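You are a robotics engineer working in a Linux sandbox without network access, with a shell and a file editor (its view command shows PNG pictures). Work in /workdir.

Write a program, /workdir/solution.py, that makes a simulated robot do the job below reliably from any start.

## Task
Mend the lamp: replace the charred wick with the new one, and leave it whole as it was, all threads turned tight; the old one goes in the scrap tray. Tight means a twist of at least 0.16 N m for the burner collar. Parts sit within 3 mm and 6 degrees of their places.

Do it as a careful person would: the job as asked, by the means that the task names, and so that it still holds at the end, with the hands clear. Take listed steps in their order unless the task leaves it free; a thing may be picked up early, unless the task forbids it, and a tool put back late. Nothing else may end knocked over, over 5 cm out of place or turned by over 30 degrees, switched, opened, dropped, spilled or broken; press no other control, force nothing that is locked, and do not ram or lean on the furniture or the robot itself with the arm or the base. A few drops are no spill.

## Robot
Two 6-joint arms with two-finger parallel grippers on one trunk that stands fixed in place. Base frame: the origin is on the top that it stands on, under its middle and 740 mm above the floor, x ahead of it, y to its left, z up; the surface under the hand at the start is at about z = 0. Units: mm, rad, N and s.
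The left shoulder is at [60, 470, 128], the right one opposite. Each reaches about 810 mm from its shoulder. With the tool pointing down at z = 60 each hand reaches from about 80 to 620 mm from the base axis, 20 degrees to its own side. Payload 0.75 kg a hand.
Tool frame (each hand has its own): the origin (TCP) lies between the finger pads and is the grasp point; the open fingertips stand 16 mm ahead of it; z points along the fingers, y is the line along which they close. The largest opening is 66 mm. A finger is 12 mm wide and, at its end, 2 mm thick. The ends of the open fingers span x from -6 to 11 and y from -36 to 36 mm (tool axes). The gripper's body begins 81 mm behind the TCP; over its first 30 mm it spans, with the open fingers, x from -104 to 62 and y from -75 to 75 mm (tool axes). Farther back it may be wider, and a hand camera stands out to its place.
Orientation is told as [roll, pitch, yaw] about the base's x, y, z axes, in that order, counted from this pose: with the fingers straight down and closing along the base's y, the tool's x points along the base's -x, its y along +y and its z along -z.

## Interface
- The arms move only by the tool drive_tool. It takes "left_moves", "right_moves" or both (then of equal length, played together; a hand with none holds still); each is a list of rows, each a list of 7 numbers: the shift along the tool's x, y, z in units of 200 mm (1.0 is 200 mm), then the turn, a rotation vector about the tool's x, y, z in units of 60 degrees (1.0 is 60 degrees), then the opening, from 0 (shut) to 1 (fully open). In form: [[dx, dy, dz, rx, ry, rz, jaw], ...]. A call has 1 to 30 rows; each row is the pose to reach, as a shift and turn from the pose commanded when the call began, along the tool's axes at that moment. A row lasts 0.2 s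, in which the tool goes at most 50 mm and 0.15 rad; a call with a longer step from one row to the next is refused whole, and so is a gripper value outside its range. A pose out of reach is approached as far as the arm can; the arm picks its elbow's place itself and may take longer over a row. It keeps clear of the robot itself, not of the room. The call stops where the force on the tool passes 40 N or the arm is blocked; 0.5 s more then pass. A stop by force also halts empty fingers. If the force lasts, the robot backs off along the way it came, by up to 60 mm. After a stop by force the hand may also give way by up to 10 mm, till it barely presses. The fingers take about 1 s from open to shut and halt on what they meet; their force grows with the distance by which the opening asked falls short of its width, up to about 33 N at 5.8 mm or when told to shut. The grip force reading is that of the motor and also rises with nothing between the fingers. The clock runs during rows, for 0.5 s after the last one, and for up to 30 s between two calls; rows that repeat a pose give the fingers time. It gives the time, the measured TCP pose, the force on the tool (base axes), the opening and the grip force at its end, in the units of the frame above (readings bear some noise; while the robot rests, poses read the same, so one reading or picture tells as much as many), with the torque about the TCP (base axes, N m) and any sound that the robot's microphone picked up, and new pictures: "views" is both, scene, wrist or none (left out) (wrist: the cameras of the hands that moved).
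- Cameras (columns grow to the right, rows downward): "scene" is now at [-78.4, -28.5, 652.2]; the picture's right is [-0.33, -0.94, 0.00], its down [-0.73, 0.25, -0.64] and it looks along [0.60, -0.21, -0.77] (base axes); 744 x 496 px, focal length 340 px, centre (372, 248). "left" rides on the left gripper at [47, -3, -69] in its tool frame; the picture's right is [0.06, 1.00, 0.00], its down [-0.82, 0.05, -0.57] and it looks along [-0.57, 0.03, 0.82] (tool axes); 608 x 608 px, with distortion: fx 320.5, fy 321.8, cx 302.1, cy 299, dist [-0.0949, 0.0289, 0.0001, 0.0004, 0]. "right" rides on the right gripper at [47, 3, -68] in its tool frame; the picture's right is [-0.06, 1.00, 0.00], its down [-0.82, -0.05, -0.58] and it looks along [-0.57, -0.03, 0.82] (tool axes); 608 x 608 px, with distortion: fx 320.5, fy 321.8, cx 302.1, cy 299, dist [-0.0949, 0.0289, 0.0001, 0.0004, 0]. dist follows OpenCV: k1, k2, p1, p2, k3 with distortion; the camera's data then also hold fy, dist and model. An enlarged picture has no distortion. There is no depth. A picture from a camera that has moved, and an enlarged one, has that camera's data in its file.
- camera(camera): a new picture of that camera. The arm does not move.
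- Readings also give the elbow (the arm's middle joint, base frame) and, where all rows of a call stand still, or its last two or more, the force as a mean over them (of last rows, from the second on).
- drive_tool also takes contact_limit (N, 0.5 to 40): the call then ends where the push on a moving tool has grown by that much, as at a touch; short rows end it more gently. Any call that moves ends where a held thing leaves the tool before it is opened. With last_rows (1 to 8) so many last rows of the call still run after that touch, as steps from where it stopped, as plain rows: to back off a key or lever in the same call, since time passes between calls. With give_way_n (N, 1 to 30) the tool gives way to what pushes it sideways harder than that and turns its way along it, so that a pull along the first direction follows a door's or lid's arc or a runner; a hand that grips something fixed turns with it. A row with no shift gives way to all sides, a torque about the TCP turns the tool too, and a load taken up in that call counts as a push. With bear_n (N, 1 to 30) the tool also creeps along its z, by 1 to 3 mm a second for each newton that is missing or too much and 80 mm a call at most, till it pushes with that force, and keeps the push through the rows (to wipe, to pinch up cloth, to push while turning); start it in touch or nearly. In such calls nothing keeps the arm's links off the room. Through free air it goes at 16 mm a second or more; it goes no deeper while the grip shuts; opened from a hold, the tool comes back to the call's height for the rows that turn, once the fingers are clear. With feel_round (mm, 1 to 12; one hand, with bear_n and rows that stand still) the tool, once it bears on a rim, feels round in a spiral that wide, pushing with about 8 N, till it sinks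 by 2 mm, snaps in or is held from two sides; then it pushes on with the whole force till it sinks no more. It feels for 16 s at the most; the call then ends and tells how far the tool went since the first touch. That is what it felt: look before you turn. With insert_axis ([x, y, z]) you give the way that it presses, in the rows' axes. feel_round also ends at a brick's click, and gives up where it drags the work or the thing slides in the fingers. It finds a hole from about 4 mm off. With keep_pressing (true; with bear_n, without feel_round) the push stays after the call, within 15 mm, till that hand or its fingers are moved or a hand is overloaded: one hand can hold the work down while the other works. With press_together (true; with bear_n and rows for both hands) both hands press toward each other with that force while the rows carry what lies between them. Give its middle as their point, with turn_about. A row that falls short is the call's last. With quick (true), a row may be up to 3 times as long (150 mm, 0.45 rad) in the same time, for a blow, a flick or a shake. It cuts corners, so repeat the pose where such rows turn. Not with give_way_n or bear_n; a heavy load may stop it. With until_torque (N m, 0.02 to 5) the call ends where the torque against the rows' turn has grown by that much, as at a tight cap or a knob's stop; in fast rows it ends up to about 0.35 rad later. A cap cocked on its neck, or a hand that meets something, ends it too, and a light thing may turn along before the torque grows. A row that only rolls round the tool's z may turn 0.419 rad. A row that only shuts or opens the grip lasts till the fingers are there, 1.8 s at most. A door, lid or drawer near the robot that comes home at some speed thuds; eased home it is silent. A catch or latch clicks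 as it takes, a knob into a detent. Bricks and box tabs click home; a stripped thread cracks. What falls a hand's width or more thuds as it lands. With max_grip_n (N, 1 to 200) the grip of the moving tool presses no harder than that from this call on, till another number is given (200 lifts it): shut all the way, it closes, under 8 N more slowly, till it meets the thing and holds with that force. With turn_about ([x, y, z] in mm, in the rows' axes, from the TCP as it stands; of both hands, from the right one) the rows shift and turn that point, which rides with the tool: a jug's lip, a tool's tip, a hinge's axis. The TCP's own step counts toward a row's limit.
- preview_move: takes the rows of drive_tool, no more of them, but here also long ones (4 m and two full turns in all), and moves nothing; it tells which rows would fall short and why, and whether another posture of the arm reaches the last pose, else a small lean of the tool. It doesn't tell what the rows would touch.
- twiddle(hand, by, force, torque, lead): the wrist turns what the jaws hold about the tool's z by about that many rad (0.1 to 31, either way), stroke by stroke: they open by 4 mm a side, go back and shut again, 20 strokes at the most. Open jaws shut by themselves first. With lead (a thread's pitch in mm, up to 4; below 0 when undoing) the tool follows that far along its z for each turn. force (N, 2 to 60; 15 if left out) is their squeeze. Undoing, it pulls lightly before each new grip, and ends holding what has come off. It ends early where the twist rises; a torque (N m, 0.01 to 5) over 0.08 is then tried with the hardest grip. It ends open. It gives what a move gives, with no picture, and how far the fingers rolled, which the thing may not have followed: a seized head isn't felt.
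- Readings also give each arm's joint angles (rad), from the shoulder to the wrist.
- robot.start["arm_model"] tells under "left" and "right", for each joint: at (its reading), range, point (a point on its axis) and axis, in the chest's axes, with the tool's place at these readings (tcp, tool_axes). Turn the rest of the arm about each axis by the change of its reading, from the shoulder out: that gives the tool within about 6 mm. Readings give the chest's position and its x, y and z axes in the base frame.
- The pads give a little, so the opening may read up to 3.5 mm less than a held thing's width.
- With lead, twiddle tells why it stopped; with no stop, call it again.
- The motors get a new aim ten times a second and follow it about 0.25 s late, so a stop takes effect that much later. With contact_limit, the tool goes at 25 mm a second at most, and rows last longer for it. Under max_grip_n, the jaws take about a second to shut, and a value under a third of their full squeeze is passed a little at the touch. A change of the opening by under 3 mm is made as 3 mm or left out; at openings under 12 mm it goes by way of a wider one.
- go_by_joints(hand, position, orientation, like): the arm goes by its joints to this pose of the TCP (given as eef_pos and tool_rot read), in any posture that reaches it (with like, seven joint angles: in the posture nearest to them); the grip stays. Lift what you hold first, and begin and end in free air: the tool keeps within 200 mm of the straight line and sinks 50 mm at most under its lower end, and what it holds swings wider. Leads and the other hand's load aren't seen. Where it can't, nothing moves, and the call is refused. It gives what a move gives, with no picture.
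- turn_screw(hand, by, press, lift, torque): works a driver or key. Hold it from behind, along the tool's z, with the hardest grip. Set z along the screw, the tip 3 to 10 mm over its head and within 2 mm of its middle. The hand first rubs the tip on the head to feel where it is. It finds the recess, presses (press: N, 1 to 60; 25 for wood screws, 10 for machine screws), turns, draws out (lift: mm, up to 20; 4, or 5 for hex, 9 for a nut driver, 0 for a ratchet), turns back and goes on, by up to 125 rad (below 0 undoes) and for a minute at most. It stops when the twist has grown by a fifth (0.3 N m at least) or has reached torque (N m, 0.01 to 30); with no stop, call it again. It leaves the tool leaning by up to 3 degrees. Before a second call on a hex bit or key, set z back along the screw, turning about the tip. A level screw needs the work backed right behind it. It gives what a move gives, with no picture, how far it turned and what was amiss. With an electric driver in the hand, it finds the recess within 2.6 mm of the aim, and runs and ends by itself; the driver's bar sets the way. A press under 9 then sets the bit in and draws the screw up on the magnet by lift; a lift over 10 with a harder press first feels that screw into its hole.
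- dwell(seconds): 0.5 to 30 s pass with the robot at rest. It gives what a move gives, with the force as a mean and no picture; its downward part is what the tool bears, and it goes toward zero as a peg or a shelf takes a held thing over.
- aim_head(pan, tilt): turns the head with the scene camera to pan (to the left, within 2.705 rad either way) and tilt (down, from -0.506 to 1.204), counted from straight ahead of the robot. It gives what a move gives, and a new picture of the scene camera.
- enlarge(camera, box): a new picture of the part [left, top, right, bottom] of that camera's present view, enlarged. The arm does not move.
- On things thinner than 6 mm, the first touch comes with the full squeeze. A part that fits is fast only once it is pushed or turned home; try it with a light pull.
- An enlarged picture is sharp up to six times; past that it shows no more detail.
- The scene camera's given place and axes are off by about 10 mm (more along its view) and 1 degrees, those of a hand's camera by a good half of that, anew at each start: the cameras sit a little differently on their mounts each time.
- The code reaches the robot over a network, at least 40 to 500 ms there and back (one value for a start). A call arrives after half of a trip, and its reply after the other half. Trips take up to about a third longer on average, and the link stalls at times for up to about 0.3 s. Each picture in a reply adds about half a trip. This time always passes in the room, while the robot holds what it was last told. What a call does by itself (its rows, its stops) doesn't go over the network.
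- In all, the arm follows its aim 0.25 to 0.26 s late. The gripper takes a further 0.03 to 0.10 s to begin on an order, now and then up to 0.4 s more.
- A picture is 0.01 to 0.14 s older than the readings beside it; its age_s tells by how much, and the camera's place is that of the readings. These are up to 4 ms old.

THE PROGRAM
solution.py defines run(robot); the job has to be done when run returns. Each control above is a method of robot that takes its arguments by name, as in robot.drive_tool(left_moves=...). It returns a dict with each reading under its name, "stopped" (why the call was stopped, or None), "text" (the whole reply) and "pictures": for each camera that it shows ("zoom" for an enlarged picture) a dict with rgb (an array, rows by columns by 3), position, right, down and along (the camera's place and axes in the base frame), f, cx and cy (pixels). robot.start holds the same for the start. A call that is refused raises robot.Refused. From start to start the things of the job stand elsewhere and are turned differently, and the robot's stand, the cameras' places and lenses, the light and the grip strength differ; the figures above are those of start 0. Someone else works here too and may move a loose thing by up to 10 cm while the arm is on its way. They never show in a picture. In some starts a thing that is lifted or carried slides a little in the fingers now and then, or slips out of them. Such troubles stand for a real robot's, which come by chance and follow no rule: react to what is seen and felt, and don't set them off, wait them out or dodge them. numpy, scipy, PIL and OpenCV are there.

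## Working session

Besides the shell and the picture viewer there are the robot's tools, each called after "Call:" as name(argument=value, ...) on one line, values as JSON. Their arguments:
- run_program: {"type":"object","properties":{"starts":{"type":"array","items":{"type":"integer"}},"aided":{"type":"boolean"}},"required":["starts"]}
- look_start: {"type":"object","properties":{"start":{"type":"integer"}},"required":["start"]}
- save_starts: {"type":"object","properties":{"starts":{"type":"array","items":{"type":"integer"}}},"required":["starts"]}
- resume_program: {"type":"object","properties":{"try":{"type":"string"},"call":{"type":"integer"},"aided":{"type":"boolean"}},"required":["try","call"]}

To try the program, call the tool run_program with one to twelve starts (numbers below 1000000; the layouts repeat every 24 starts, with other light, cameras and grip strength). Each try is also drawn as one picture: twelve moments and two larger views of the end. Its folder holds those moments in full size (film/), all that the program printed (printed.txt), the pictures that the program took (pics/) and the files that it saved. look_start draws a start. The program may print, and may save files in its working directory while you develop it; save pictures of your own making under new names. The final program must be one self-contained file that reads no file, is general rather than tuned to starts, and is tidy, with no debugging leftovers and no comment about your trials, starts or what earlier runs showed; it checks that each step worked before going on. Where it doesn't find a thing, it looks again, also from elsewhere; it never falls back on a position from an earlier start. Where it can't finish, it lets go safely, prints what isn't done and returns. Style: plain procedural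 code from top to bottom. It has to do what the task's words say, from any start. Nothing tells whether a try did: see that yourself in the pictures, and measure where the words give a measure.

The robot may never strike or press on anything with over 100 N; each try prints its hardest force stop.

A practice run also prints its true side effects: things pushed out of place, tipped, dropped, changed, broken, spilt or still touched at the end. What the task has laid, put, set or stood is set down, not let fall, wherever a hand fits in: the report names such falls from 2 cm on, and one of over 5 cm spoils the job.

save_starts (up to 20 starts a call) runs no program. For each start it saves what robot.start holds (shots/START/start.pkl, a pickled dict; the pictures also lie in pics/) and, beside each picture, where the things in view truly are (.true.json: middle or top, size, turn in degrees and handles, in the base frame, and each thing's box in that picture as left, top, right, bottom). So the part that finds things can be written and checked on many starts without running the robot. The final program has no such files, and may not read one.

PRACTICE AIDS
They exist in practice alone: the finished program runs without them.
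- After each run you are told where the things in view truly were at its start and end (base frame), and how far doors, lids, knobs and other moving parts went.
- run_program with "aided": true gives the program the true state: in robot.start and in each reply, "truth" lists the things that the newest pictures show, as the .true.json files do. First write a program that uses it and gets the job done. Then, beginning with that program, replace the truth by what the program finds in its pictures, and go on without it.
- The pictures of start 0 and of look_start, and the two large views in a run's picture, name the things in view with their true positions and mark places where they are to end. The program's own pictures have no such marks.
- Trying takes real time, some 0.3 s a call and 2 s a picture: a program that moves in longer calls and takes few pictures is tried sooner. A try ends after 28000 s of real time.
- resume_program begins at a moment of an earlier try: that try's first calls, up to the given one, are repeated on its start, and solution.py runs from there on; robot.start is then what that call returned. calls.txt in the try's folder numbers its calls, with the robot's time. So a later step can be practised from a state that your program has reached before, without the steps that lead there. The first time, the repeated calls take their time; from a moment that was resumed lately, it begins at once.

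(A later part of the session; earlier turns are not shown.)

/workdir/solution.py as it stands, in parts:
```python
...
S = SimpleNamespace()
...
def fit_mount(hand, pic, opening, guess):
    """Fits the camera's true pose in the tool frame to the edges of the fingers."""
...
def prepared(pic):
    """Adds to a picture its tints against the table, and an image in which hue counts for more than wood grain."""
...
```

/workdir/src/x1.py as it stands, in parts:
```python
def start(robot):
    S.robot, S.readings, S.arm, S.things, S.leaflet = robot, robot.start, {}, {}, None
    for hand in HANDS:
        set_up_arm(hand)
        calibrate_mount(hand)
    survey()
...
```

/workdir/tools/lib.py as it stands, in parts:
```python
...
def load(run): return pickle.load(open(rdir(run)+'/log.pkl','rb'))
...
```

```bash
cd /workdir && awk 'NR>1418' solution.py | sed -n '1,2000p' | tail -n +1 | head -c 29500
```

```text
    if slid and fit.quality > 0.55 * thing.clarity:
        thing.o, thing.a, thing.seen = thing.o + fit.o - seen.o, swing_onto(seen.a, fit.a) @ thing.a, fit


def lower_onto(hand, name, grip, spin, above=22.0):
    """Lowers the open fingers round a part, looking on the way; returns the last picture."""
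    for attempt in range(9):
        o, a = pose_of(name)
        move(hand, hold_pose(hand, grip, o + UP * above * (attempt == 0), spin, a), speed=8)
        pic = find(hand, host_of(name), 60)
        if pic is None or gap(o, pose_of(name)[0]) > 15:
            raise Trouble(f"the {name} is no longer under the hand")
        o, a = pose_of(name)
        miss = hold_pose(hand, grip, o, spin, a)[0] - tool(hand)[0]
        if np.linalg.norm(miss * [1, 1, 0.7]) < 1.0 + 0.2 * attempt:
            return pic
    raise Trouble(f"the fingers didn't get round the {name}")


def close_on(hand, name, grip, force):
    set_jaws(hand, 0, force)
    if abs(width(hand) - grip.girth) > 4:
        raise Trouble(f"the fingers closed to {width(hand):.0f} mm on the {name}")


def take_over(hand, name, grip):
    """Notes how a part that has just been gripped sits in the fingers, which have drawn it to their middle."""
    pic = look(hand)
    (o, a), (p, axes) = pose_of(name), pic["tool"]
    middle, a = axes.T @ (o + a * grip.height - p) * [1, 0, 1], unit(axes.T @ a * [1, 0, 1])
    S.things[name] = thing = SimpleNamespace(**{**vars(grip), "on": hand, "o": middle - a * grip.height, "a": a})
    thing.girth, thing.refuges, S.arm[hand].slipped = width(hand), list(HOSTS) if name == "spreader" else [], False
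    fit = fit_held(hand, pic, thing.o, thing.a, (1.5, 1.5, 0.7), 0.4)
    thing.seen = fit_held(hand, pic, fit.o, fit.a)
    other = refit_held(hand, pic, thing.seen)
    if other.quality > fit.quality + 0.1:
        fit = thing.seen = other
    thing.o, thing.a, thing.clarity = fit.o, fit.a, thing.seen.quality


def lift_clear(hand, name, top):
    """Lifts the held part well over a height, and again if it has slid down meanwhile."""
    for _ in range(3):
        o, a = pose_of(name)
        short = top + HOVER - o[2] - extent(name, a)[0]
        if short > 6:
            lift(hand, short)
            check_load(hand, look(hand))


def pick(hand, name, grip):
    """Takes a part in a grip and lifts it clear."""
    host, top = host_of(name), present_site(name).top
    calibrate(hand)
    set_jaws(hand, grip.opening)
    spin, pic = approach(hand, name, grip, host)
    thing = S.things[name]
    if host != name and thing.o[:2].any():
        fit = fit_on_host(pic, name, host, [(thing.o + UP * shift, thing.a) for shift in (0, 3, -3)], 4.0, 6.0)
        if fit is None:
            raise Trouble(f"the {name} is not where it was")
        note_on_host(name, host, fit)
    lower_onto(hand, name, grip, spin)
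    if name == "collar" and host == "lamp" and S.things[name].o[2] < THREAD_START + 3:
        unscrew(hand, grip)
    else:
        close_on(hand, name, grip, PARTS[name].force)
        take_over(hand, name, grip)
    lift_clear(hand, name, top)


def line_of(site):
    """The origin from which heights at a site count, the way up there, and the axis that the part is to have."""
    o, a = pose_of(site.host) if site.host else (site.o, UP)
    return o, a, a if site.host else site.a


def height_over(name, site):
    return pose_of(name)[0][2] - line_of(site)[0][2]


def steer(hand, site, height, spin, speed, free=False, aside=0.0):
    """Moves the held part's foot to a height over a site and looks; returns by how much it misses that place."""
    name, (o, up, a) = held(hand), line_of(site)
    move(hand, hold_pose(hand, S.things[name], o + up * height + aside, spin, a), speed, free)
    pic = look(hand)
    fit = site.host in HOSTS and best_of(site.host, [fit_thing(pic, site.host, S.things[site.host].o)])
    if fit:
        S.things[site.host].o, S.things[site.host].a = fit.o, fit.a
    check_load(hand, pic)
    o, up, _ = line_of(site)
    return pose_of(name)[0] - (o + up * height + aside)


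def descend(hand, site, height, spin):
    """Lowers the held part along a host's axis in short steps."""
    start = height_over(held(hand), site)
    for level in np.linspace(start, height, int(np.ceil((start - height) / 13)) + 1)[1:] if start > height + 1 else ():
        if steer(hand, site, level, spin, 4)[2] > 4:
            raise Trouble(f"the {held(hand)} sticks on its way down")


def thread(hand, site, entry, spin):
    """Gets the held part's foot past an entry; after meeting a rim it allows for the drift and tries a little aside."""
    name, drifts = held(hand), [np.zeros(3)]
    middle = S.things["new wick"].aside if name == "collar" else np.zeros(3)
    for ahead, sideways in ENTRY_TRIES:
        forth = unit(at(tool(hand)[1][:, 0], 0))
        aside = middle + ahead * forth + sideways * np.cross(UP, forth) - at(np.mean(drifts, 0), 0)
        for attempt in range(5):
            miss = steer(hand, site, entry + 4.5, spin, 5, True, aside)
            if np.linalg.norm(miss[:2]) < 0.6 + 0.1 * attempt and miss[2] < 3:
                break
        for depth in (0.5, 3.0, 4.5) if name == "collar" else (3.0, 5.0):
            miss = steer(hand, site, entry - depth, spin, 2.5, aside=aside)
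            if depth - miss[2] > 1.8:
                return
            if miss[2] > 2 and miss[2] - depth < 1:
                break
        drifts.append(np.clip(miss, -1, 1))
        lift(hand, 4, speed=3)
    raise Trouble(f"the {name} doesn't go onto the {site.host}")


def set_down(hand, site, seat, spin):
    """Lowers the held part till it bears on something; on a host that has to be near the height of its seat."""
    name = held(hand)
    steer(hand, site, seat + 5, spin, 5)
    for depth in range(-2, 11 if site.host in HOSTS else 25, 2):
        before = height_over(name, site)
        short = steer(hand, site, min(seat - depth, before - 2), spin, 2.5)[2]
        height = height_over(name, site)
        if short > 1.6 and -0.8 < height - before < 1.2 and (short > 3.5 or height < seat + 1.2):
            follow(hand, [S.arm[hand].q], free=False)
            if abs(height - seat) > {"lamp": 2.5, "block": 5, "tray": 8}.get(site.host, 25):
                raise Trouble(f"the {name} comes to rest {height - seat:+.0f} mm from its height")
            return
    raise Trouble(f"the {name} found nothing to stand on")


def let_go(hand, name, grip, site):
    """Opens the fingers, draws them up clear of the part, and checks that it stays at its site."""
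    host, (o, a) = site.host, pose_of(name)
    set_jaws(hand, grip.opening)
    if host in HOSTS:
        add_thing(name, UP * seat_of(name, host), on=host)
    else:
        origin, axis = settled(name, o, a)
        add_thing(name, origin + UP * TRAY_FLOOR * (host == "tray"), axis, host)
    lift(hand, max(site.top, o[2] + SHAPES[shape_of(name)].top) + HOVER + 16 - tool(hand)[0][2], speed=10)
    pic = find(hand, host_of(name))
    if pic and host in HOSTS:
        fit = fit_on_host(pic, name, host, [(UP * (seat_of(name, host) + rise), UP) for rise in (0, -4, 4, 8)])
        pic = fit and note_on_host(name, host, fit)
    if not pic:
        raise Trouble(f"the {name} doesn't sit as it should on the {host or 'table'}")


def put(hand, name, site):
    """Carries the held part to a site and sets it down there."""
    host, grip = site.host, S.things[name]
    if host:
        spin = approach(hand, name, grip, host)[0]
    else:
        spin = spin_at(hand, name, grip, site, TIGHT_ROOM)
        if spin is None:
            raise Trouble(f"the {hand} hand can't set the {name} down")
        take_turn(hand)
        travel(hand, hold_pose(hand, grip, over(site, name, grip), spin, site.a))
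    check_load(hand, look(hand))
    seat = seat_of(name, host) if host else 0.0
    for entry in {"lamp": PARTS[name].entries, "block": (BLOCK_TOP,)}.get(host, ()):
        descend(hand, site, entry + 10, spin)
        thread(hand, site, entry, spin)
    if host == "lamp":
        descend(hand, site, seat + 10, spin)
    set_down(hand, site, seat, spin)
    let_go(hand, name, grip, site)


def holds_well(hand):
    set_jaws(hand, 0)
    try:
        check_load(hand, look(hand))
    except Trouble:
        return False
    return True


def lay_down(hand):
    """Gives a hand's part up: whatever the fingers still hold goes straight down till it bears on something."""
    p, axes = tool(hand)
    add_thing(held(hand), *pose_of(held(hand)))
    for height in np.arange(p[2] - 3, 15, -3) if width(hand) > 3 else ():
        move(hand, (at(p, height), axes), speed=3, free=False)
        if tool(hand)[0][2] > height + 4.5:
            return follow(hand, [S.arm[hand].q], free=False)


def free_hands():
    """After a mishap: sets a part that is still held aside, raises the open hands, and returns what was set aside.

    The spreader, which can't stand on the table, is first tried in its block and on the lamp.
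    """
    set_aside = []
    for hand in HANDS:
        name = held(hand)
        if name and holds_well(hand):
            grip, o = S.things[name], pose_of(name)[0]
            lift_clear(hand, name, max(top_of(host, name) * (gap(o, S.things[host].o) < 100) for host in HOSTS))
            put(hand, name,
                site_on(grip.refuges.pop(), name) if grip.refuges else plan_to_table(name, [(hand, grip)], None)[2])
            set_aside.append(name)
        elif name:
            lay_down(hand)
        set_jaws(hand, min(FULL_OPEN, width(hand) + 26) if width(hand) > 3 else FULL_OPEN)
        lift(hand, 280 - tool(hand)[0][2], speed=10)
    return set_aside


def in_the_way(name):
    """Another part that stands on the table so that no hand can take this one, or None."""
    site = present_site(name)
    for other in [] if ways_to_take(name, site) else [part for part in PARTS if part != name]:
        if other in S.things and S.things[other].on is None and upright(S.things[other].a):
            thing = S.things.pop(other)
            ways, S.things[other] = ways_to_take(name, site), thing
            if ways and ways_to_take(other, present_site(other)):
                return other
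    return None


def may_stay(name, goal):
    """Whether a part has come to rest at its goal after a mishap; the spreader may as well wait on the table."""
    thing = S.things[name]
    if thing.on in HOSTS:
        return thing.on == goal and not thing.o[:2].any()
    return (thing.on, goal) in (("tray", "tray"), (None, "block"))


def bring(name, goal):
    """Takes a part to the lamp, the block, the tray or (None) a free place on the table, through any mishaps."""
    trouble = None
    for _ in range(12):
        try:
            if trouble:
                if name not in free_hands():
                    locate(name)
                if may_stay(name, goal):
                    return
            trouble = None
            other = in_the_way(name)
            if other:
                bring(other, None)
            calibrate(plan_carry(name, goal)[0])
            hand, grip, site = plan_carry(name, goal)
            pick(hand, name, grip)
            put(hand, name, site)
            if site.host == goal and upright(S.things[name].a):
                return
        except Trouble as error:
            trouble = error
    raise trouble or Trouble(f"the {name} doesn't get to the {goal or 'table'}")


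# ---------------------------------------------------------------- the collar's thread

def spin_of(hand):
    return -SIDE[hand] * np.degrees(S.arm[hand].q[5] + S.arm[hand].errors[5])


def roll(hand, degrees, step=19.0):
    """Turns the wrist alone, anticlockwise from above; returns the twist against it in N m."""
    learn_lead(hand)
    arm, count = S.arm[hand], int(abs(degrees) / step) + 1
    change = -SIDE[hand] * np.radians(degrees) * np.eye(6)[5]
    send(hand, [arm.aim + change * (k + 1) / count for k in range(count)] + [arm.aim + change])
    return -np.sign(degrees) * S.readings[hand + "_torque"][2]


def roll_until(hand, steps, limit):
    """Rolls by steps till the twist reaches a limit; returns the twists that were felt."""
    twists = []
    for step in steps:
        twists.append(roll(hand, step, 11))
        if twists[-1] > limit:
            break
    return twists


def collar_height(pic, guesses):
    fit = fit_on_host(pic, "collar", "lamp", [(UP * height, UP) for height in guesses])
    if fit is None:
        raise Trouble("the collar is not on the lamp's neck")
    return fit.o[2]


def grip_collar(hand, grip, spin, force):
    """Takes a new hold of the collar's ring with the wrist at a spin; returns how far the collar is above its seat."""
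    collar, seat = S.things["collar"], PARTS["collar"].seat
    set_jaws(hand, FULL_OPEN)
    roll(hand, spin - spin_of(hand))
    height = collar_height(lower_onto(hand, "collar", grip, spin, 0), (seat, seat + 2.5, THREAD_START))
    collar.o = UP * np.clip(height, seat, THREAD_START)
    close_on(hand, "collar", grip, force)
    return height - seat


def comes_off(hand):
    """Tries the gripped collar with a light pull."""
    pose, collar = tool(hand), S.things["collar"]
    lift(hand, 7, speed=2)
    before, collar.o = collar.o, collar.o + UP * (tool(hand)[0][2] - pose[0][2])
    pic = find(hand, "lamp", 40)
    guesses = [(UP * (THREAD_START + rise), UP) for rise in (-2, 1, 4, 7, 10)]
    fit = pic and fit_on_host(pic, "collar", "lamp", guesses, 1.5)
    if fit and fit.o[2] > THREAD_START + 1.5:
        collar.o = UP * fit.o[2]
        return True
    collar.o = before
    move(hand, pose, speed=2, free=False)
    return False


def unscrew(hand, grip):
    """Turns the collar till it comes free, and ends holding it."""
    height = S.things["collar"].o[2] - PARTS["collar"].seat
    for _ in range(14):
        firm = height < 0.7
        height = grip_collar(hand, grip, -STROKE / 2, 33 if firm else 18)
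        if height > 3.9 and comes_off(hand):
            set_jaws(hand, 0, PARTS["collar"].force)
            return take_over(hand, "collar", grip)
        steps = [4] * 5 + [20 if firm or height > 3.2 else 40] * 10
        roll_until(hand, np.array(steps)[np.cumsum(steps) <= STROKE], STUCK if firm else SNUG + 0.12)
        roll(hand, -2)
    raise Trouble("the collar doesn't come off its thread")


def screw_down():
    """Turns the collar down its thread with a light grip and then, by small steps, tight; returns the twist."""
    ways = ways_to_take("collar", present_site("collar")) or ways_to_take("collar", present_site("collar"), TIGHT_ROOM)
    if not ways:
        raise Trouble("no hand can get at the collar")
    (hand, grip), snug = ways[0], False
    set_jaws(hand, FULL_OPEN)
    lower_onto(hand, "collar", grip, approach(hand, "collar", grip, "lamp")[0])
    for _ in range(16):
        if not snug:
            grip_collar(hand, grip, STROKE / 2, 12)
            snug = roll_until(hand, [-20] * int(STROKE / 20), SNUG)[-1] > SNUG
            continue
        height = grip_collar(hand, grip, 20, 33)
        twists = roll_until(hand, [-1.5] * 26, TIGHT)
        roll(hand, 2)
        snug = twists[-1] > TIGHT or min(twists[-12:]) > SNUG + 0.08
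        if snug and height > 1.5:
            raise Trouble("the collar binds above its seat")
        if snug:
            set_jaws(hand, FULL_OPEN)
            S.things["collar"].o = UP * PARTS["collar"].seat
            lift(hand, 80, speed=10)
            return twists[-1]
    raise Trouble("the collar doesn't get tight")


def tighten():
    """Screws the collar down and returns the twist; if that goes wrong twice running, sets it on anew."""
    for attempt in range(4):
        try:
            return screw_down()
        except Trouble as error:
            trouble = error
        free_hands()
        locate("collar")
        if attempt % 2 or S.things["collar"].on != "lamp" or S.things["collar"].o[:2].any():
            bring("collar", "lamp")
    raise trouble


# ---------------------------------------------------------------- the job

STEPS = [
    ("take the chimney off", "chimney", None),
    ("take the gallery off", "gallery", None),
    ("stand the flame spreader in its block", "spreader", "block"),
    ("unscrew the collar", "collar", None),
    ("put the charred wick in the scrap tray", "old wick", "tray"),
    ("put the new wick on", "new wick", "lamp"),
    ("screw the collar on tight", "collar", "lamp"),
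    ("put the flame spreader back", "spreader", "lamp"),
    ("put the gallery back", "gallery", "lamp"),
    ("put the chimney back", "chimney", "lamp"),
]


def clear_away():
    """Leaves both hands empty and at rest, as far as that can be done safely."""
    for attempt in range(6):
        try:
            for hand in HANDS:
                if attempt > 3 and held(hand):
                    lay_down(hand)
            free_hands()
            for hand in HANDS:
                rest(hand)
            return
        except Exception as trouble:
            print(f"While clearing away: {trouble}.")


def run(robot):
    S.robot, S.readings, S.arm, S.things, S.leaflet = robot, robot.start, {}, {}, None
    to_do = list(STEPS)
    try:
        for hand in HANDS:
            set_up_arm(hand)
            calibrate_mount(hand)
        survey()
        while to_do:
            _, name, goal = to_do[0]
            bring(name, goal)
            if (name, goal) == ("collar", "lamp"):
                print(f"The collar is turned down with {tighten():.2f} N m.")
            to_do.pop(0)
    except Exception as trouble:
        print(f"Stopped: {trouble}. Not done: {'; '.join(step[0] for step in to_do)}.")
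    else:
        print("The lamp has its new wick and is whole again; the charred wick is in the scrap tray.")
    if len(S.arm) == len(HANDS):
        clear_away()
```

```bash
cd /workdir && cp -r src old/src8 && cp solution.py old/solution_run032.py && cat tools/mk.sh tools/final.sh tools/ed.py && ls src && cat src/dev.py | head -120; cat src/x6.py; grep -n "calibrate_mount" -r src tools | head
```

```text
#!/bin/bash
cd /workdir/src; cat a_const.py a2_shapes.py b_geom.py c_see.py d_arm.py e_world.py f_find.py g_handle.py h_job.py "$@" > ../solution.py; python3 -m py_compile ../solution.py
#!/bin/bash
cd /workdir/src; cat a_const.py a2_shapes.py b_geom.py c_see.py d_arm.py e_world.py f_find.py g_handle.py h_job.py | grep -v '#D$' > ../solution.py; python3 -m py_compile ../solution.py
cd /workdir; awk 'length>120{print FILENAME": "FNR": "length": "$0}' solution.py
python3 - <<'P'
import ast,re,builtins,symtable
s=open('/workdir/solution.py').read(); t=ast.parse(s)
top=set()
for n in t.body:
    if isinstance(n,(ast.FunctionDef,ast.ClassDef)): top.add(n.name)
    elif isinstance(n,ast.Assign): top|={x.id for g in n.targets for x in ast.walk(g) if isinstance(x,ast.Name)}
    elif isinstance(n,(ast.Import,ast.ImportFrom)): top|={a.asname or a.name for a in n.names}
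loads=[x.id for x in ast.walk(t) if isinstance(x,ast.Name) and isinstance(x.ctx,ast.Load)]
print('unused',[n for n in top if n not in loads and n!='run'])
def walk(tb):
    for y in tb.get_symbols():
        if y.is_global() and y.is_referenced() and y.get_name() not in top and not hasattr(builtins,y.get_name()): print('undefined',tb.get_name(),y.get_name())
    for c in tb.get_children(): walk(c)
walk(symtable.symtable(s,'s','exec'))
for f in ast.walk(t):
    if isinstance(f,ast.FunctionDef):
        ld={x.id for x in ast.walk(f) if isinstance(x,ast.Name) and isinstance(x.ctx,ast.Load)}
        st={x.id for x in ast.walk(f) if isinstance(x,ast.Name) and isinstance(x.ctx,ast.Store)}|{a.arg for a in f.args.args}
        if st-ld-{'_'}: print('unused local',f.name,st-ld-{'_'})
        if st&top: print('shadows',f.name,st&top)
print(len(s.splitlines()),'lines', 'blank3' if '\n\n\n\n' in s else '')
P
def sub(f,a,b,n=1):
    s=open('/workdir/src/'+f).read(); assert s.count(a)>=1,(f,a); open('/workdir/src/'+f,'w').write(s.replace(a,b) if n==0 else s.replace(a,b,n))
def between(f,a,b,new):
    s=open('/workdir/src/'+f).read(); i=s.index(a); j=s.index(b,i) if b else len(s); open('/workdir/src/'+f,'w').write(s[:i]+new+s[j:])
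a2_shapes.py
a_const.py
b_geom.py
c_see.py
d_arm.py
dev.py
e_world.py
ex.py
f_find.py
g_handle.py
h_job.py
resume.py
x1.py
x2.py
x3.py
x4.py
x5.py
x6.py


import pickle
LOG=[]; TRUTH={}; TAG=['']; OUT=[]
_command=command
def note_truth(r):
    for t in r.get('truth') or []:
        if 'centre' in t: TRUTH[t['name']]=t
def snap():
    import copy
    return copy.deepcopy({k:v for k,v in vars(S).items() if k not in ('robot','readings','scene')})
def command(name,**kw):
    before=snap()
    r=_command(name,**kw); note_truth(r)
    pics={c:dict(p,rgb=cv2.imencode('.jpg',p['rgb'],[1,97,cv2.IMWRITE_JPEG_SAMPLING_FACTOR,cv2.IMWRITE_JPEG_SAMPLING_FACTOR_444])[1]) for c,p in r.get('pictures',{}).items() if 'rgb' in p}
    import sys
    f=sys._getframe(1); chain=[]
    while f and f.f_code.co_name!='run': chain.append(f.f_code.co_name); f=f.f_back
    LOG.append(dict(name=name,tag=TAG[0],chain='<'.join(chain),kw=kw,text=r.get('text'),pics=pics,state={k:v for k,v in S.readings.items() if k not in('pictures','text','truth')},truth=dict(TRUTH),S=before))
    if r.get('stopped'): say('STOPPED',name,r['stopped'])
    if r.get('sound') or r.get('sounds'): say('SOUND',r.get('sound'),r.get('sounds'))
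    return r
def say(*a):
    np.set_printoptions(suppress=True,precision=2,linewidth=200)
    OUT.append('[%d %.0fs] '%(len(LOG),S.readings['t'])+' '.join(('%.2f'%x if isinstance(x,float) else str(x.round(1)).replace('  ',' ') if isinstance(x,np.ndarray) else str(x)) for x in a))
def save():
    pickle.dump(LOG,open('log.pkl','wb')); open('say.txt','w').write('\n'.join(OUT)+'\n')
    pickle.dump(dict(S=snap(),state={k:v for k,v in S.readings.items() if k not in('pictures','text','truth')},truth=TRUTH),open('end.pkl','wb'))
NAMES={'lamp':'oil lamp base','tray':'scrap tray','block':'spreader block','new wick':'new wick','old wick':'charred wick','chimney':'glass chimney','gallery':'chimney gallery','collar':'burner collar','spreader':'flame spreader'}
def T(n):
    t=TRUTH.get(NAMES[n])
    return np.full(3,np.nan) if t is None else np.array([*t['centre'][:2],t['foot_top_z'][0]],float)
def tr(n):
    t=TRUTH.get(NAMES[n]); return '' if t is None else 'true %s y%d t%d'%(T(n).astype(int),t['yaw'],t['tilt'])
def st(h,*tag):
    r=S.readings; q=S.arm[h].q
    say(*tag,tool(h)[0],'F',np.array(r[h+'_wrist_force']),'Tz',r[h+'_torque'][2],'spin %.1f lag %.0f'%(np.degrees(q[5])*SIDE[h],1000*(S.arm[h].aim[5]-q[5])*SIDE[h]),'w',r[h+'_grip_width'],r[h+'_finger_force'])


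import sys as _sys
SHIFTED=set(); _approach=approach; RNG=[None]
def approach(hand,name,grip,host):
    if RNG[0] is None: RNG[0]=np.random.default_rng(int(1000*abs(S.things['lamp'].o[0]))%9973)
    key=(name,host,bool(held(hand)))
    if key not in SHIFTED and (host!='lamp' or RNG[0].random()<.25):
        t=S.things[host]; old=t.o
        for _ in range(30):
            t.o=old+leaning(90,RNG[0].uniform(0,360))*RNG[0].uniform(50,100)*[1,1,0]
            site=site_on(host,name) if held(hand) else present_site(name)
            if on_table(t.o,60) and all(gap(t.o,o)>OBSTACLE_RADIUS.get(s,SHAPES[s].radius)+LOOKS[host][0]+10 for s,o,_ in bodies(host,held(hand))) and spin_at(hand,name,grip,site) is not None:
                say('SHIFT',host,t.o-old); break
        else: t.o=old
    SHIFTED.add(key)
    return _approach(hand,name,grip,host)
src/x1.py:5:        calibrate_mount(hand)
src/d_arm.py:190:def calibrate_mount(hand):
src/h_job.py:40:            calibrate_mount(hand)
tools/s2.py:8:        if not e['pics'] or e['name']=='enlarge' or 'calibrate_mount' in e['chain']: continue
```

```bash
cd /workdir && cat > tools/m1.py <<'E'
import pickle, glob, numpy as np, sys
import solution as s
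s.S.leaflet=None
out=[]
for k in range(24):
    st=pickle.load(open(f'shots/{k}/start.pkl','rb'))
    row=[]
    for hand in s.HANDS:
        pic=s.prepared(st['pictures'][hand])
        guesses = [(0, 0, 0), (9, 0, 0), (-9, 0, 0), (0, 0, 9), (0, 0, -9), (0, 7, 0), (0, -7, 0)]
        qs=sorted(s.fit_mount(hand,pic,float(st[hand+'_grip_width']),g)[0] for g in guesses)
        row.append((round(qs[-1],2),round(qs[0],2)))
    print(k,row)
E
PYTHONPATH=$PYTHONPATH:. python tools/m1.py; grep -h -i "mount" runs/02[6-9]*/printed.txt runs/030*/printed.txt | head -8
```

```text
0 [(0.79, 0.49), (0.74, 0.74)]
1 [(0.75, 0.75), (0.75, 0.75)]
2 [(0.82, 0.82), (0.78, 0.78)]
3 [(0.83, 0.82), (0.81, 0.81)]
4 [(0.77, 0.25), (0.75, 0.75)]
5 [(0.77, 0.77), (0.79, 0.79)]
6 [(0.77, 0.19), (0.75, 0.75)]
7 [(0.78, 0.25), (0.74, 0.26)]
8 [(0.8, 0.8), (0.75, 0.42)]
9 [(0.79, 0.79), (0.75, 0.75)]
10 [(0.81, 0.09), (0.7, 0.43)]
11 [(0.67, 0.67), (0.76, 0.76)]
12 [(0.8, 0.79), (0.82, 0.82)]
13 [(0.74, 0.73), (0.78, 0.78)]
14 [(0.76, 0.76), (0.82, 0.47)]
15 [(0.79, 0.79), (0.7, 0.12)]
16 [(0.83, 0.83), (0.79, 0.79)]
17 [(0.83, 0.45), (0.77, 0.46)]
18 [(0.79, 0.25), (0.7, 0.19)]
19 [(0.75, 0.75), (0.75, 0.75)]
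20 [(0.81, 0.44), (0.7, 0.21)]
21 [(0.77, 0.77), (0.79, 0.27)]
22 [(0.77, 0.4), (0.83, 0.83)]
23 [(0.78, 0.78), (0.81, 0.81)]
```

```bash
cd /workdir && sed -n 186,200p src/d_arm.py; grep -n "def look_for" -A34 src/f_find.py; grep -n "def survey" -A36 src/f_find.py; grep -n "def bring" -A32 src/g_handle.py; grep -n "def tighten" -A16 src/g_handle.py; cat src/h_job.py | sed -n 15,70p; cat src/ex.py; grep -n "FAINT_EDGE\|SEARCH_PLACES" -A1 src/a*.py; grep -n "def check_load" -A18 src/g_handle.py
```

```text
    S.arm[hand].biases.append(pic["q"] - read_joints(hand))
    return pic


def calibrate_mount(hand):
    """Finds how the camera sits on the hand from a picture of the open fingers."""
    pic = prepared(command("camera", camera=hand)["pictures"][hand])
    guesses = [(0, 0, 0), (9, 0, 0), (-9, 0, 0), (0, 0, 9), (0, 0, -9), (0, 7, 0), (0, -7, 0)]
    quality, position, axes = max((fit_mount(hand, pic, width(hand), g) for g in guesses), key=lambda fit: fit[0])
    S.arm[hand].mount = position, axes
    return quality


def add_sight(hand, pic, fit, lamp):
    """Learns the arm's errors anew from all its sights of the lamp; returns the worst misfit."""
299:def look_for(name, hand, place):
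300-    """The fit of a thing round a place in a hand's picture, or None."""
301-    fit = hand and pick_out(look(hand), name, place, 200, stances(name))
302-    say('hand sees',name,place,hand,fit and fit.quality,fit and fit.o,fit and lean(fit.a),fit and heading_of(fit.a),tr(name)) #D
303-    return fit
304-
305-
306-def search(name):
307-    """The best fit of a thing on the table, from the head and then from the hands, or None."""
308-    look_from_head()
309-    fit = pick_out(S.scene, name, TABLE_MIDDLE, 600, stances(name), sure=name != "lamp")
310-    say('head sees',name,fit and fit.quality,fit and fit.o,fit and lean(fit.a),fit and heading_of(fit.a),tr(name)) #D
311-    places = [at(pose_of(name)[0], 0)] if name in S.things else []
312-    if fit and name in PARTS:
313-        add_thing(name, fit.o, fit.a)
314-        middle = fit.o + fit.a * SHAPES[shape_of(name)].top / 2
315-        hand = take_view(middle, CLOSE_VIEWS)
316-        fit = look_for(name, hand, middle) if hand or not convincing(name, fit) else fit
317-    for place in places + [S.things["lamp"].o + at(shift, 0) for shift in SEARCH_PLACES]:
318-        if name != "lamp" and not convincing(name, fit):
319-            fit = best_of(name, [fit, look_for(name, take_view(place, WIDE_VIEWS), place)])
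320-    return fit
321-
322-
323-def note_on_table(name, fit):
324-    if fit is None:
325-        raise Trouble(f"the {name} is nowhere to be seen")
326-    in_tray = name in PARTS and "tray" in S.things and gap(fit.o + 20 * fit.a, S.things["tray"].o) < 60
327-    add_thing(name, fit.o if name in PARTS else at(fit.o, 0), fit.a, "tray" if in_tray else None)
328-
329-
330-def locate(name):
331-    """Finds a part that may have fallen: on a host that it was near, or on the table."""
332-    (o, a), lodged = pose_of(name), None
333-    add_thing(name, o, a)
348:def survey():
349-    """Finds the leaflet, the lamp with its parts, the tray, the block and the new wick."""
350-    look_from_head()
351-    find_leaflet()
352-    add_thing("lamp", TABLE_MIDDLE)
353-    for name in ("old wick", "collar", "spreader", "gallery", "chimney"):
354-        add_thing(name, UP * PARTS[name].seat, on="lamp")
355-    missing = []
356-    for name in ("lamp", "tray", "block", "new wick"):
357-        fit = pick_out(S.scene, name, TABLE_MIDDLE, 400, sure=name != "lamp")
358-        say('survey',name,fit and fit.quality,fit and fit.o,tr(name)) #D
359-        if fit:
360-            add_thing(name, at(fit.o, 0))
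361-        else:
362-            missing.append(name)
363-    if "lamp" in missing:
364-        raise Trouble("the lamp is nowhere to be seen")
365-    places = grid(TABLE_MIDDLE, 600, 5.0)
366-    bare = sample(S.scene, coloured(S.scene, *WOOD, bodies()), places) > 0
367-    S.bare = places[::4, ::4][(cv2.blur(bare.astype(np.float32), (19, 19)) > 0.96)[::4, ::4]]
368-    S.main = min(HANDS, key=lambda hand: gap(SHOULDER[hand], S.things["lamp"].o))
369-    calibrate(S.main)
370-    for name in missing:
371-        note_on_table(name, search(name))
441:def bring(name, goal):
442-    """Takes a part to the lamp, the block, the tray or (None) a free place on the table, through any mishaps."""
443-    trouble = None
444-    for _ in range(12):
445-        try:
446-            if trouble:
447-                if name not in free_hands():
448-                    locate(name)
449-                if may_stay(name, goal):
450-                    return
451-            trouble = None
452-            other = in_the_way(name)
453-            if other:
454-                bring(other, None)
455-            calibrate(plan_carry(name, goal)[0])
456-            hand, grip, site = plan_carry(name, goal)
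457-            say('PLAN',name,goal,hand,round(lean(grip.a,-UP)),site.host,site.o,round(lean(site.a))) #D
458-            pick(hand, name, grip)
459-            put(hand, name, site)
460-            if site.host == goal and upright(S.things[name].a):
461-                return
462-        except Trouble as error:
463-            say('TROUBLE',error) #D
464-            trouble = error
465-    raise trouble or Trouble(f"the {name} doesn't get to the {goal or 'table'}")
466-
467-
468-# ---------------------------------------------------------------- the collar's thread
469-
470-def spin_of(hand):
471-    return -SIDE[hand] * np.degrees(S.arm[hand].q[5] + S.arm[hand].errors[5])
472-
473-
572:def tighten():
573-    """Screws the collar down and returns the twist; if that goes wrong twice running, sets it on anew."""
574-    for attempt in range(4):
575-        try:
576-            return screw_down()
577-        except Trouble as error:
578-            say('TROUBLE',error) #D
579-            trouble = error
580-        free_hands()
581-        locate("collar")
582-        if attempt % 2 or S.things["collar"].on != "lamp" or S.things["collar"].o[:2].any():
583-            bring("collar", "lamp")
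584-    raise trouble
    ("put the chimney back", "chimney", "lamp"),
]


def clear_away():
    """Leaves both hands empty and at rest, as far as that can be done safely."""
    for attempt in range(6):
        try:
            for hand in HANDS:
                if attempt > 3 and held(hand):
                    lay_down(hand)
            free_hands()
            for hand in HANDS:
                rest(hand)
            return
        except Exception as trouble:
            print(f"While clearing away: {trouble}.")


def run(robot):
    S.robot, S.readings, S.arm, S.things, S.leaflet = robot, robot.start, {}, {}, None
    to_do = list(STEPS)
    try:
        for hand in HANDS:
            set_up_arm(hand)
            calibrate_mount(hand)
        survey()
        while to_do:
            _, name, goal = to_do[0]
            bring(name, goal)
            if (name, goal) == ("collar", "lamp"):
                print(f"The collar is turned down with {tighten():.2f} N m.")
            to_do.pop(0)
    except Exception as trouble:
        print(f"Stopped: {trouble}. Not done: {'; '.join(step[0] for step in to_do)}.")
    else:
        print("The lamp has its new wick and is whole again; the charred wick is in the scrap tray.")
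    if len(S.arm) == len(HANDS):
        clear_away()


job=run
def run(robot):
    try: note_truth(robot.start); job(robot)
    except Exception:
        import traceback; say(traceback.format_exc()); print(traceback.format_exc()[-300:])
    save()
src/a_const.py:43:SEARCH_PLACES = [(120, 0), (70, 130), (70, -130), (-80, 120), (-80, -120), (-150, 0), (60, 320), (60, -320),
src/a_const.py-44-                 (-150, 280), (-150, -280)]
--
src/a_const.py:49:FAINT_EDGE, LEAST_PATCH = 15.0, 0.18
src/a_const.py-50-USUAL_WOOD = np.array([170.0, 135.0, 85.0])
183:def check_load(hand, pic):
184-    """Makes sure that the part is still between the fingers, and notes it if it has slid there."""
185-    name = held(hand)
186-    thing, seen = S.things[name], S.things[name].seen
187-    fit = fit_held(hand, pic, seen.o, seen.a)
188-    if fit.quality < 0.8 * thing.clarity:
189-        fit = refit_held(hand, pic, fit)
190-    slid = np.linalg.norm(fit.o - seen.o) > 1.2 or lean(fit.a, seen.a) > 2.0
191-    say('load',name,'q %.2f/%.2f'%(fit.quality,thing.clarity),fit.o-seen.o,'%.1f'%lean(fit.a,seen.a),'SLID'*bool(slid),'w',width(hand),pose_of(name)[0],tr(name)) #D
192-    if S.arm[hand].slipped or abs(width(hand) - thing.girth) > 3 or fit.quality < 0.3 * thing.clarity:
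193-        raise Trouble(f"the {name} slipped from its place in the fingers")
194-    if slid and fit.quality > 0.55 * thing.clarity:
195-        thing.o, thing.a, thing.seen = thing.o + fit.o - seen.o, swing_onto(seen.a, fit.a) @ thing.a, fit
196-
197-
198-def lower_onto(hand, name, grip, spin, above=22.0):
199-    """Lowers the open fingers round a part, looking on the way; returns the last picture."""
200-    for attempt in range(9):
201-        o, a = pose_of(name)
```

```bash
cd /workdir && grep -n "add_sight" src/*.py; grep -c SLID runs/028*/say.txt; grep -c TROUBLE runs/028*/say.txt; grep -h SLID runs/028*/say.txt | cut -c1-150 | head -30; ls runs/032_start109/pics | head -5; sed -n 199,218p src/d_arm.py; sed -n 38,46p src/a_const.py
```

```text
src/d_arm.py:199:def add_sight(hand, pic, fit, lamp):
src/f_find.py:281:            add_sight(hand, pic, fit, lamp.o)
runs/028_start58/say.txt:8
runs/028_start59/say.txt:4
runs/028_start60/say.txt:11
runs/028_start61/say.txt:3
runs/028_start63/say.txt:10
runs/028_start64/say.txt:13
runs/028_start65/say.txt:8
runs/028_start66/say.txt:9
runs/028_start67/say.txt:7
runs/028_start68/say.txt:10
runs/028_start70/say.txt:10
runs/028_start86/say.txt:11
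runs/028_start58/say.txt:0
runs/028_start59/say.txt:0
runs/028_start60/say.txt:0
runs/028_start61/say.txt:0
runs/028_start63/say.txt:0
runs/028_start64/say.txt:1
runs/028_start65/say.txt:0
runs/028_start66/say.txt:0
runs/028_start67/say.txt:0
runs/028_start68/say.txt:6
runs/028_start70/say.txt:1
runs/028_start86/say.txt:0
[37 72s] load chimney q 0.34/0.40 [ 1.3 0.2 -0.5] 0.3 SLID w 40.00 [362.2 130.2 177.5] true [373 138 177] y-91 t0
[39 77s] load chimney q 0.39/0.34 [-1.5 -0.2 0.5] 0.5 SLID w 40.00 [100.7 141.2 68.8] true [112 144  68] y-126 t0
[47 89s] load chimney q 0.43/0.39 [ 1.9 0.2 -0.8] 1.1 SLID w 40.00 [100.3 137.5  1.5] true [111 144   0] y-126 t1
[96 173s] load spreader q 0.63/0.73 [-1.  0.1 0.7] 1.0 SLID w 27.40 [359.8 129. 159.4] true [371 136 159] y-91 t1
[384 592s] load collar q 0.67/0.70 [0.6 0.1 1.6] 2.8 SLID w 51.80 [362. 128.1 159.9] true [373 136 156] y28 t3
[636 922s] load gallery q 0.58/0.66 [-3.5 -0. -2.1] 13.5 SLID w 57.10 [361.5 128.8 104.6] true [373 137 104] y-94 t1
[638 927s] load gallery q 0.58/0.58 [1.4 0.1 1.2] 1.7 SLID w 57.10 [363. 127.8 102.7] true [373 137  99] y-96 t4
[662 964s] load chimney q 0.33/0.43 [ 1.4 0.1 -0.5] 0.4 SLID w 40.00 [361.5 128.8 177.9] true [373 136 177] y-92 t0
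[33 66s] load chimney q 0.41/0.46 [ 1.2 -0.5 -0.4] 0.4 SLID w 40.70 [277.4 105.2 179.8] true [255 102 179] y-70 t0
[103 197s] load spreader q 0.63/0.75 [ 1.2 -0. -0.3] 4.3 SLID w 27.50 [315.3 274.4 12.4] true [299 270  12] y-48 t1
[109 205s] load spreader q 0.65/0.63 [-1.2 0.  1.4] 0.7 SLID w 27.50 [316.7 274.1  6.8] true [300 270   5] y-48 t5
[553 852s] load spreader q 0.65/0.62 [ 1.1 0. -1. ] 1.2 SLID w 27.50 [278.3 104. 122.8] true [256 101 123] y-69 t0
[32 68s] load chimney q 0.30/0.38 [ 1.5 -0.4 -0.5] 0.6 SLID w 41.10 [201.5 123.4 179.6] true [207 104 179] y-132 t0
[34 75s] load chimney q 0.22/0.30 [-1.  0.6 0.8] 0.5 SLID w 40.90 [360.1 519.6 69.7] true [365 499  66] y-57 t0
[42 90s] load chimney q 0.26/0.22 [ 1.5 0.1 -0.8] 0.9 SLID w 40.90 [363.9 519.9  2.5] true [366 499   0] y-58 t0
[66 146s] load gallery q 0.62/0.60 [-0.2 -0.1 1.6] 1.1 SLID w 57.60 [399.8 119.6 49.5] true [403  99  45] y-115 t1
[94 194s] load spreader q 0.65/0.74 [-1.2 0.1 1.2] 1.1 SLID w 27.40 [405.2 298.6 44.2] true [409 278  41] y-91 t0
[106 211s] load spreader q 0.56/0.65 [ 1.6 -0.1 -0.5] 4.7 SLID w 27.40 [395.9 291.3 22.5] true [398 271  20] y-93 t1
[114 223s] load spreader q 0.59/0.56 [ 1.5 -0.1 -1. ] 2.3 SLID w 27.40 [399.5 289.  8.8] true [401 269   6] y-93 t3
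[355 625s] load collar q 0.61/0.61 [-0.7 -0.  1.7] 2.9 SLID w 51.80 [203.4 125.5 161.2] true [209 104 157] y-21 t3
[518 873s] load spreader q 0.53/0.59 [ 1.7 0.6 -0.6] 3.4 SLID w 27.40 [203.5 126.2 162.6] true [209 107 161] y-131 t3
[534 896s] load spreader q 0.55/0.53 [ 2.4 0.1 -0.9] 4.1 SLID w 27.40 [202.7 123.4 124.4] true [207 104 122] y-131 t4
[648 1078s] load chimney q 0.39/0.27 [ 1.8 0.2 -0.8] 1.1 SLID w 40.90 [204.7 122.6 104. ] true [208 104 103] y-135 t0
[83 152s] load gallery q 0.72/0.74 [ 0.5 -0. -2.8] 0.4 SLID w 57.20 [363. 399.6 -0.9] true [359 376   0] y-19 t0
[549 808s] load spreader q 0.63/0.65 [ 1.4 0. -0.8] 1.8 SLID w 27.70 [338.5 83.8 123.9] true [331  61 124] y-61 t1
[553 813s] load spreader q 0.61/0.63 [ 1.5 0. -0.8] 2.4 SLID w 27.70 [339.1 83.9 123.7] true [332  61 123] y-61 t1
[45 106s] load chimney q 0.29/0.44 [ 3.5 -0.1 -1.1] 1.7 SLID w 40.70 [362.7 519.2  1.5] true [353 518   0] y-11 t1
[47 111s] load chimney q 0.29/0.29 [ 3.4 -0.4 -1.5] 2.1 SLID w 40.70 [362.9 519.9  1.3] true [354 519   0] y-10 t1
[49 114s] load chimney q 0.32/0.29 [ 3.5 -0.4 -1.8] 2.2 SLID w 40.50 [363.7 520.  1.5] true [354 519   0] y-10 t1
[105 230s] load spreader q 0.66/0.74 [-1. -0.1 1.1] 0.9 SLID w 27.50 [414.8 272.1 43.8] true [407 271  42] y-53 t1
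000_left.json
000_left.png
000_right.json
000_right.png
000_scene.json
def add_sight(hand, pic, fit, lamp):
    """Learns the arm's errors anew from all its sights of the lamp; returns the worst misfit."""
    arm, (p, axes) = S.arm[hand], pic["tool"]
    arm.sights.append((pic["q"], axes.T @ (fit.o + 70 * fit.a - p), axes.T @ fit.a, at(lamp, 70)))
    usual = np.array([0, 0, 0, 0, 0, 0, 0.002, 0.008, 0, 0])
    spread = np.array([0.025, 0.015, 0.015, 0.06, 0.035, 0.05, 0.003, 0.006, 12, 12])

    def misfit(x):
        errors, rows = usual + x * spread, [x]
        for q, middle, axis, place in arm.sights:
            p, axes = true_pose(hand, q, errors)
            rows += [(p + axes @ middle - place) / 0.5, (axes @ axis)[:2] / 0.004]
        return np.concatenate(rows)

    best = least_squares(misfit, (arm.errors - usual) / spread, loss="soft_l1", f_scale=2.5)
    arm.errors = usual + best.x * spread
    return float(np.abs(best.fun[10:]).max())
WIDE_VIEWS = [(back, 285, pitch, spin) for spin in (0, 45, -45) for back, pitch in ((60, 10), (0, 0), (130, 20))]
CLOSE_VIEWS = [(20, height, pitch, spin) for height in (130, 200) for spin in (0, 50, -50) for pitch in (0, 20)]
CLOSE_VIEWS += WIDE_VIEWS + [(100, 200, 0, 85), (100, 200, 0, -85)]
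HOST_VIEWS = {"lamp": [(110, height, 20, spin) for height in (215, 280) for spin in (0, 45, -45)] + LAMP_VIEWS,
              "block": CLOSE_VIEWS}
SEARCH_PLACES = [(120, 0), (70, 130), (70, -130), (-80, 120), (-80, -120), (-150, 0), (60, 320), (60, -320),
                 (-150, 280), (-150, -280)]

# How far each joint's aim has to lead it: for its sag, for its friction, and for both again with the arm's reach.
```

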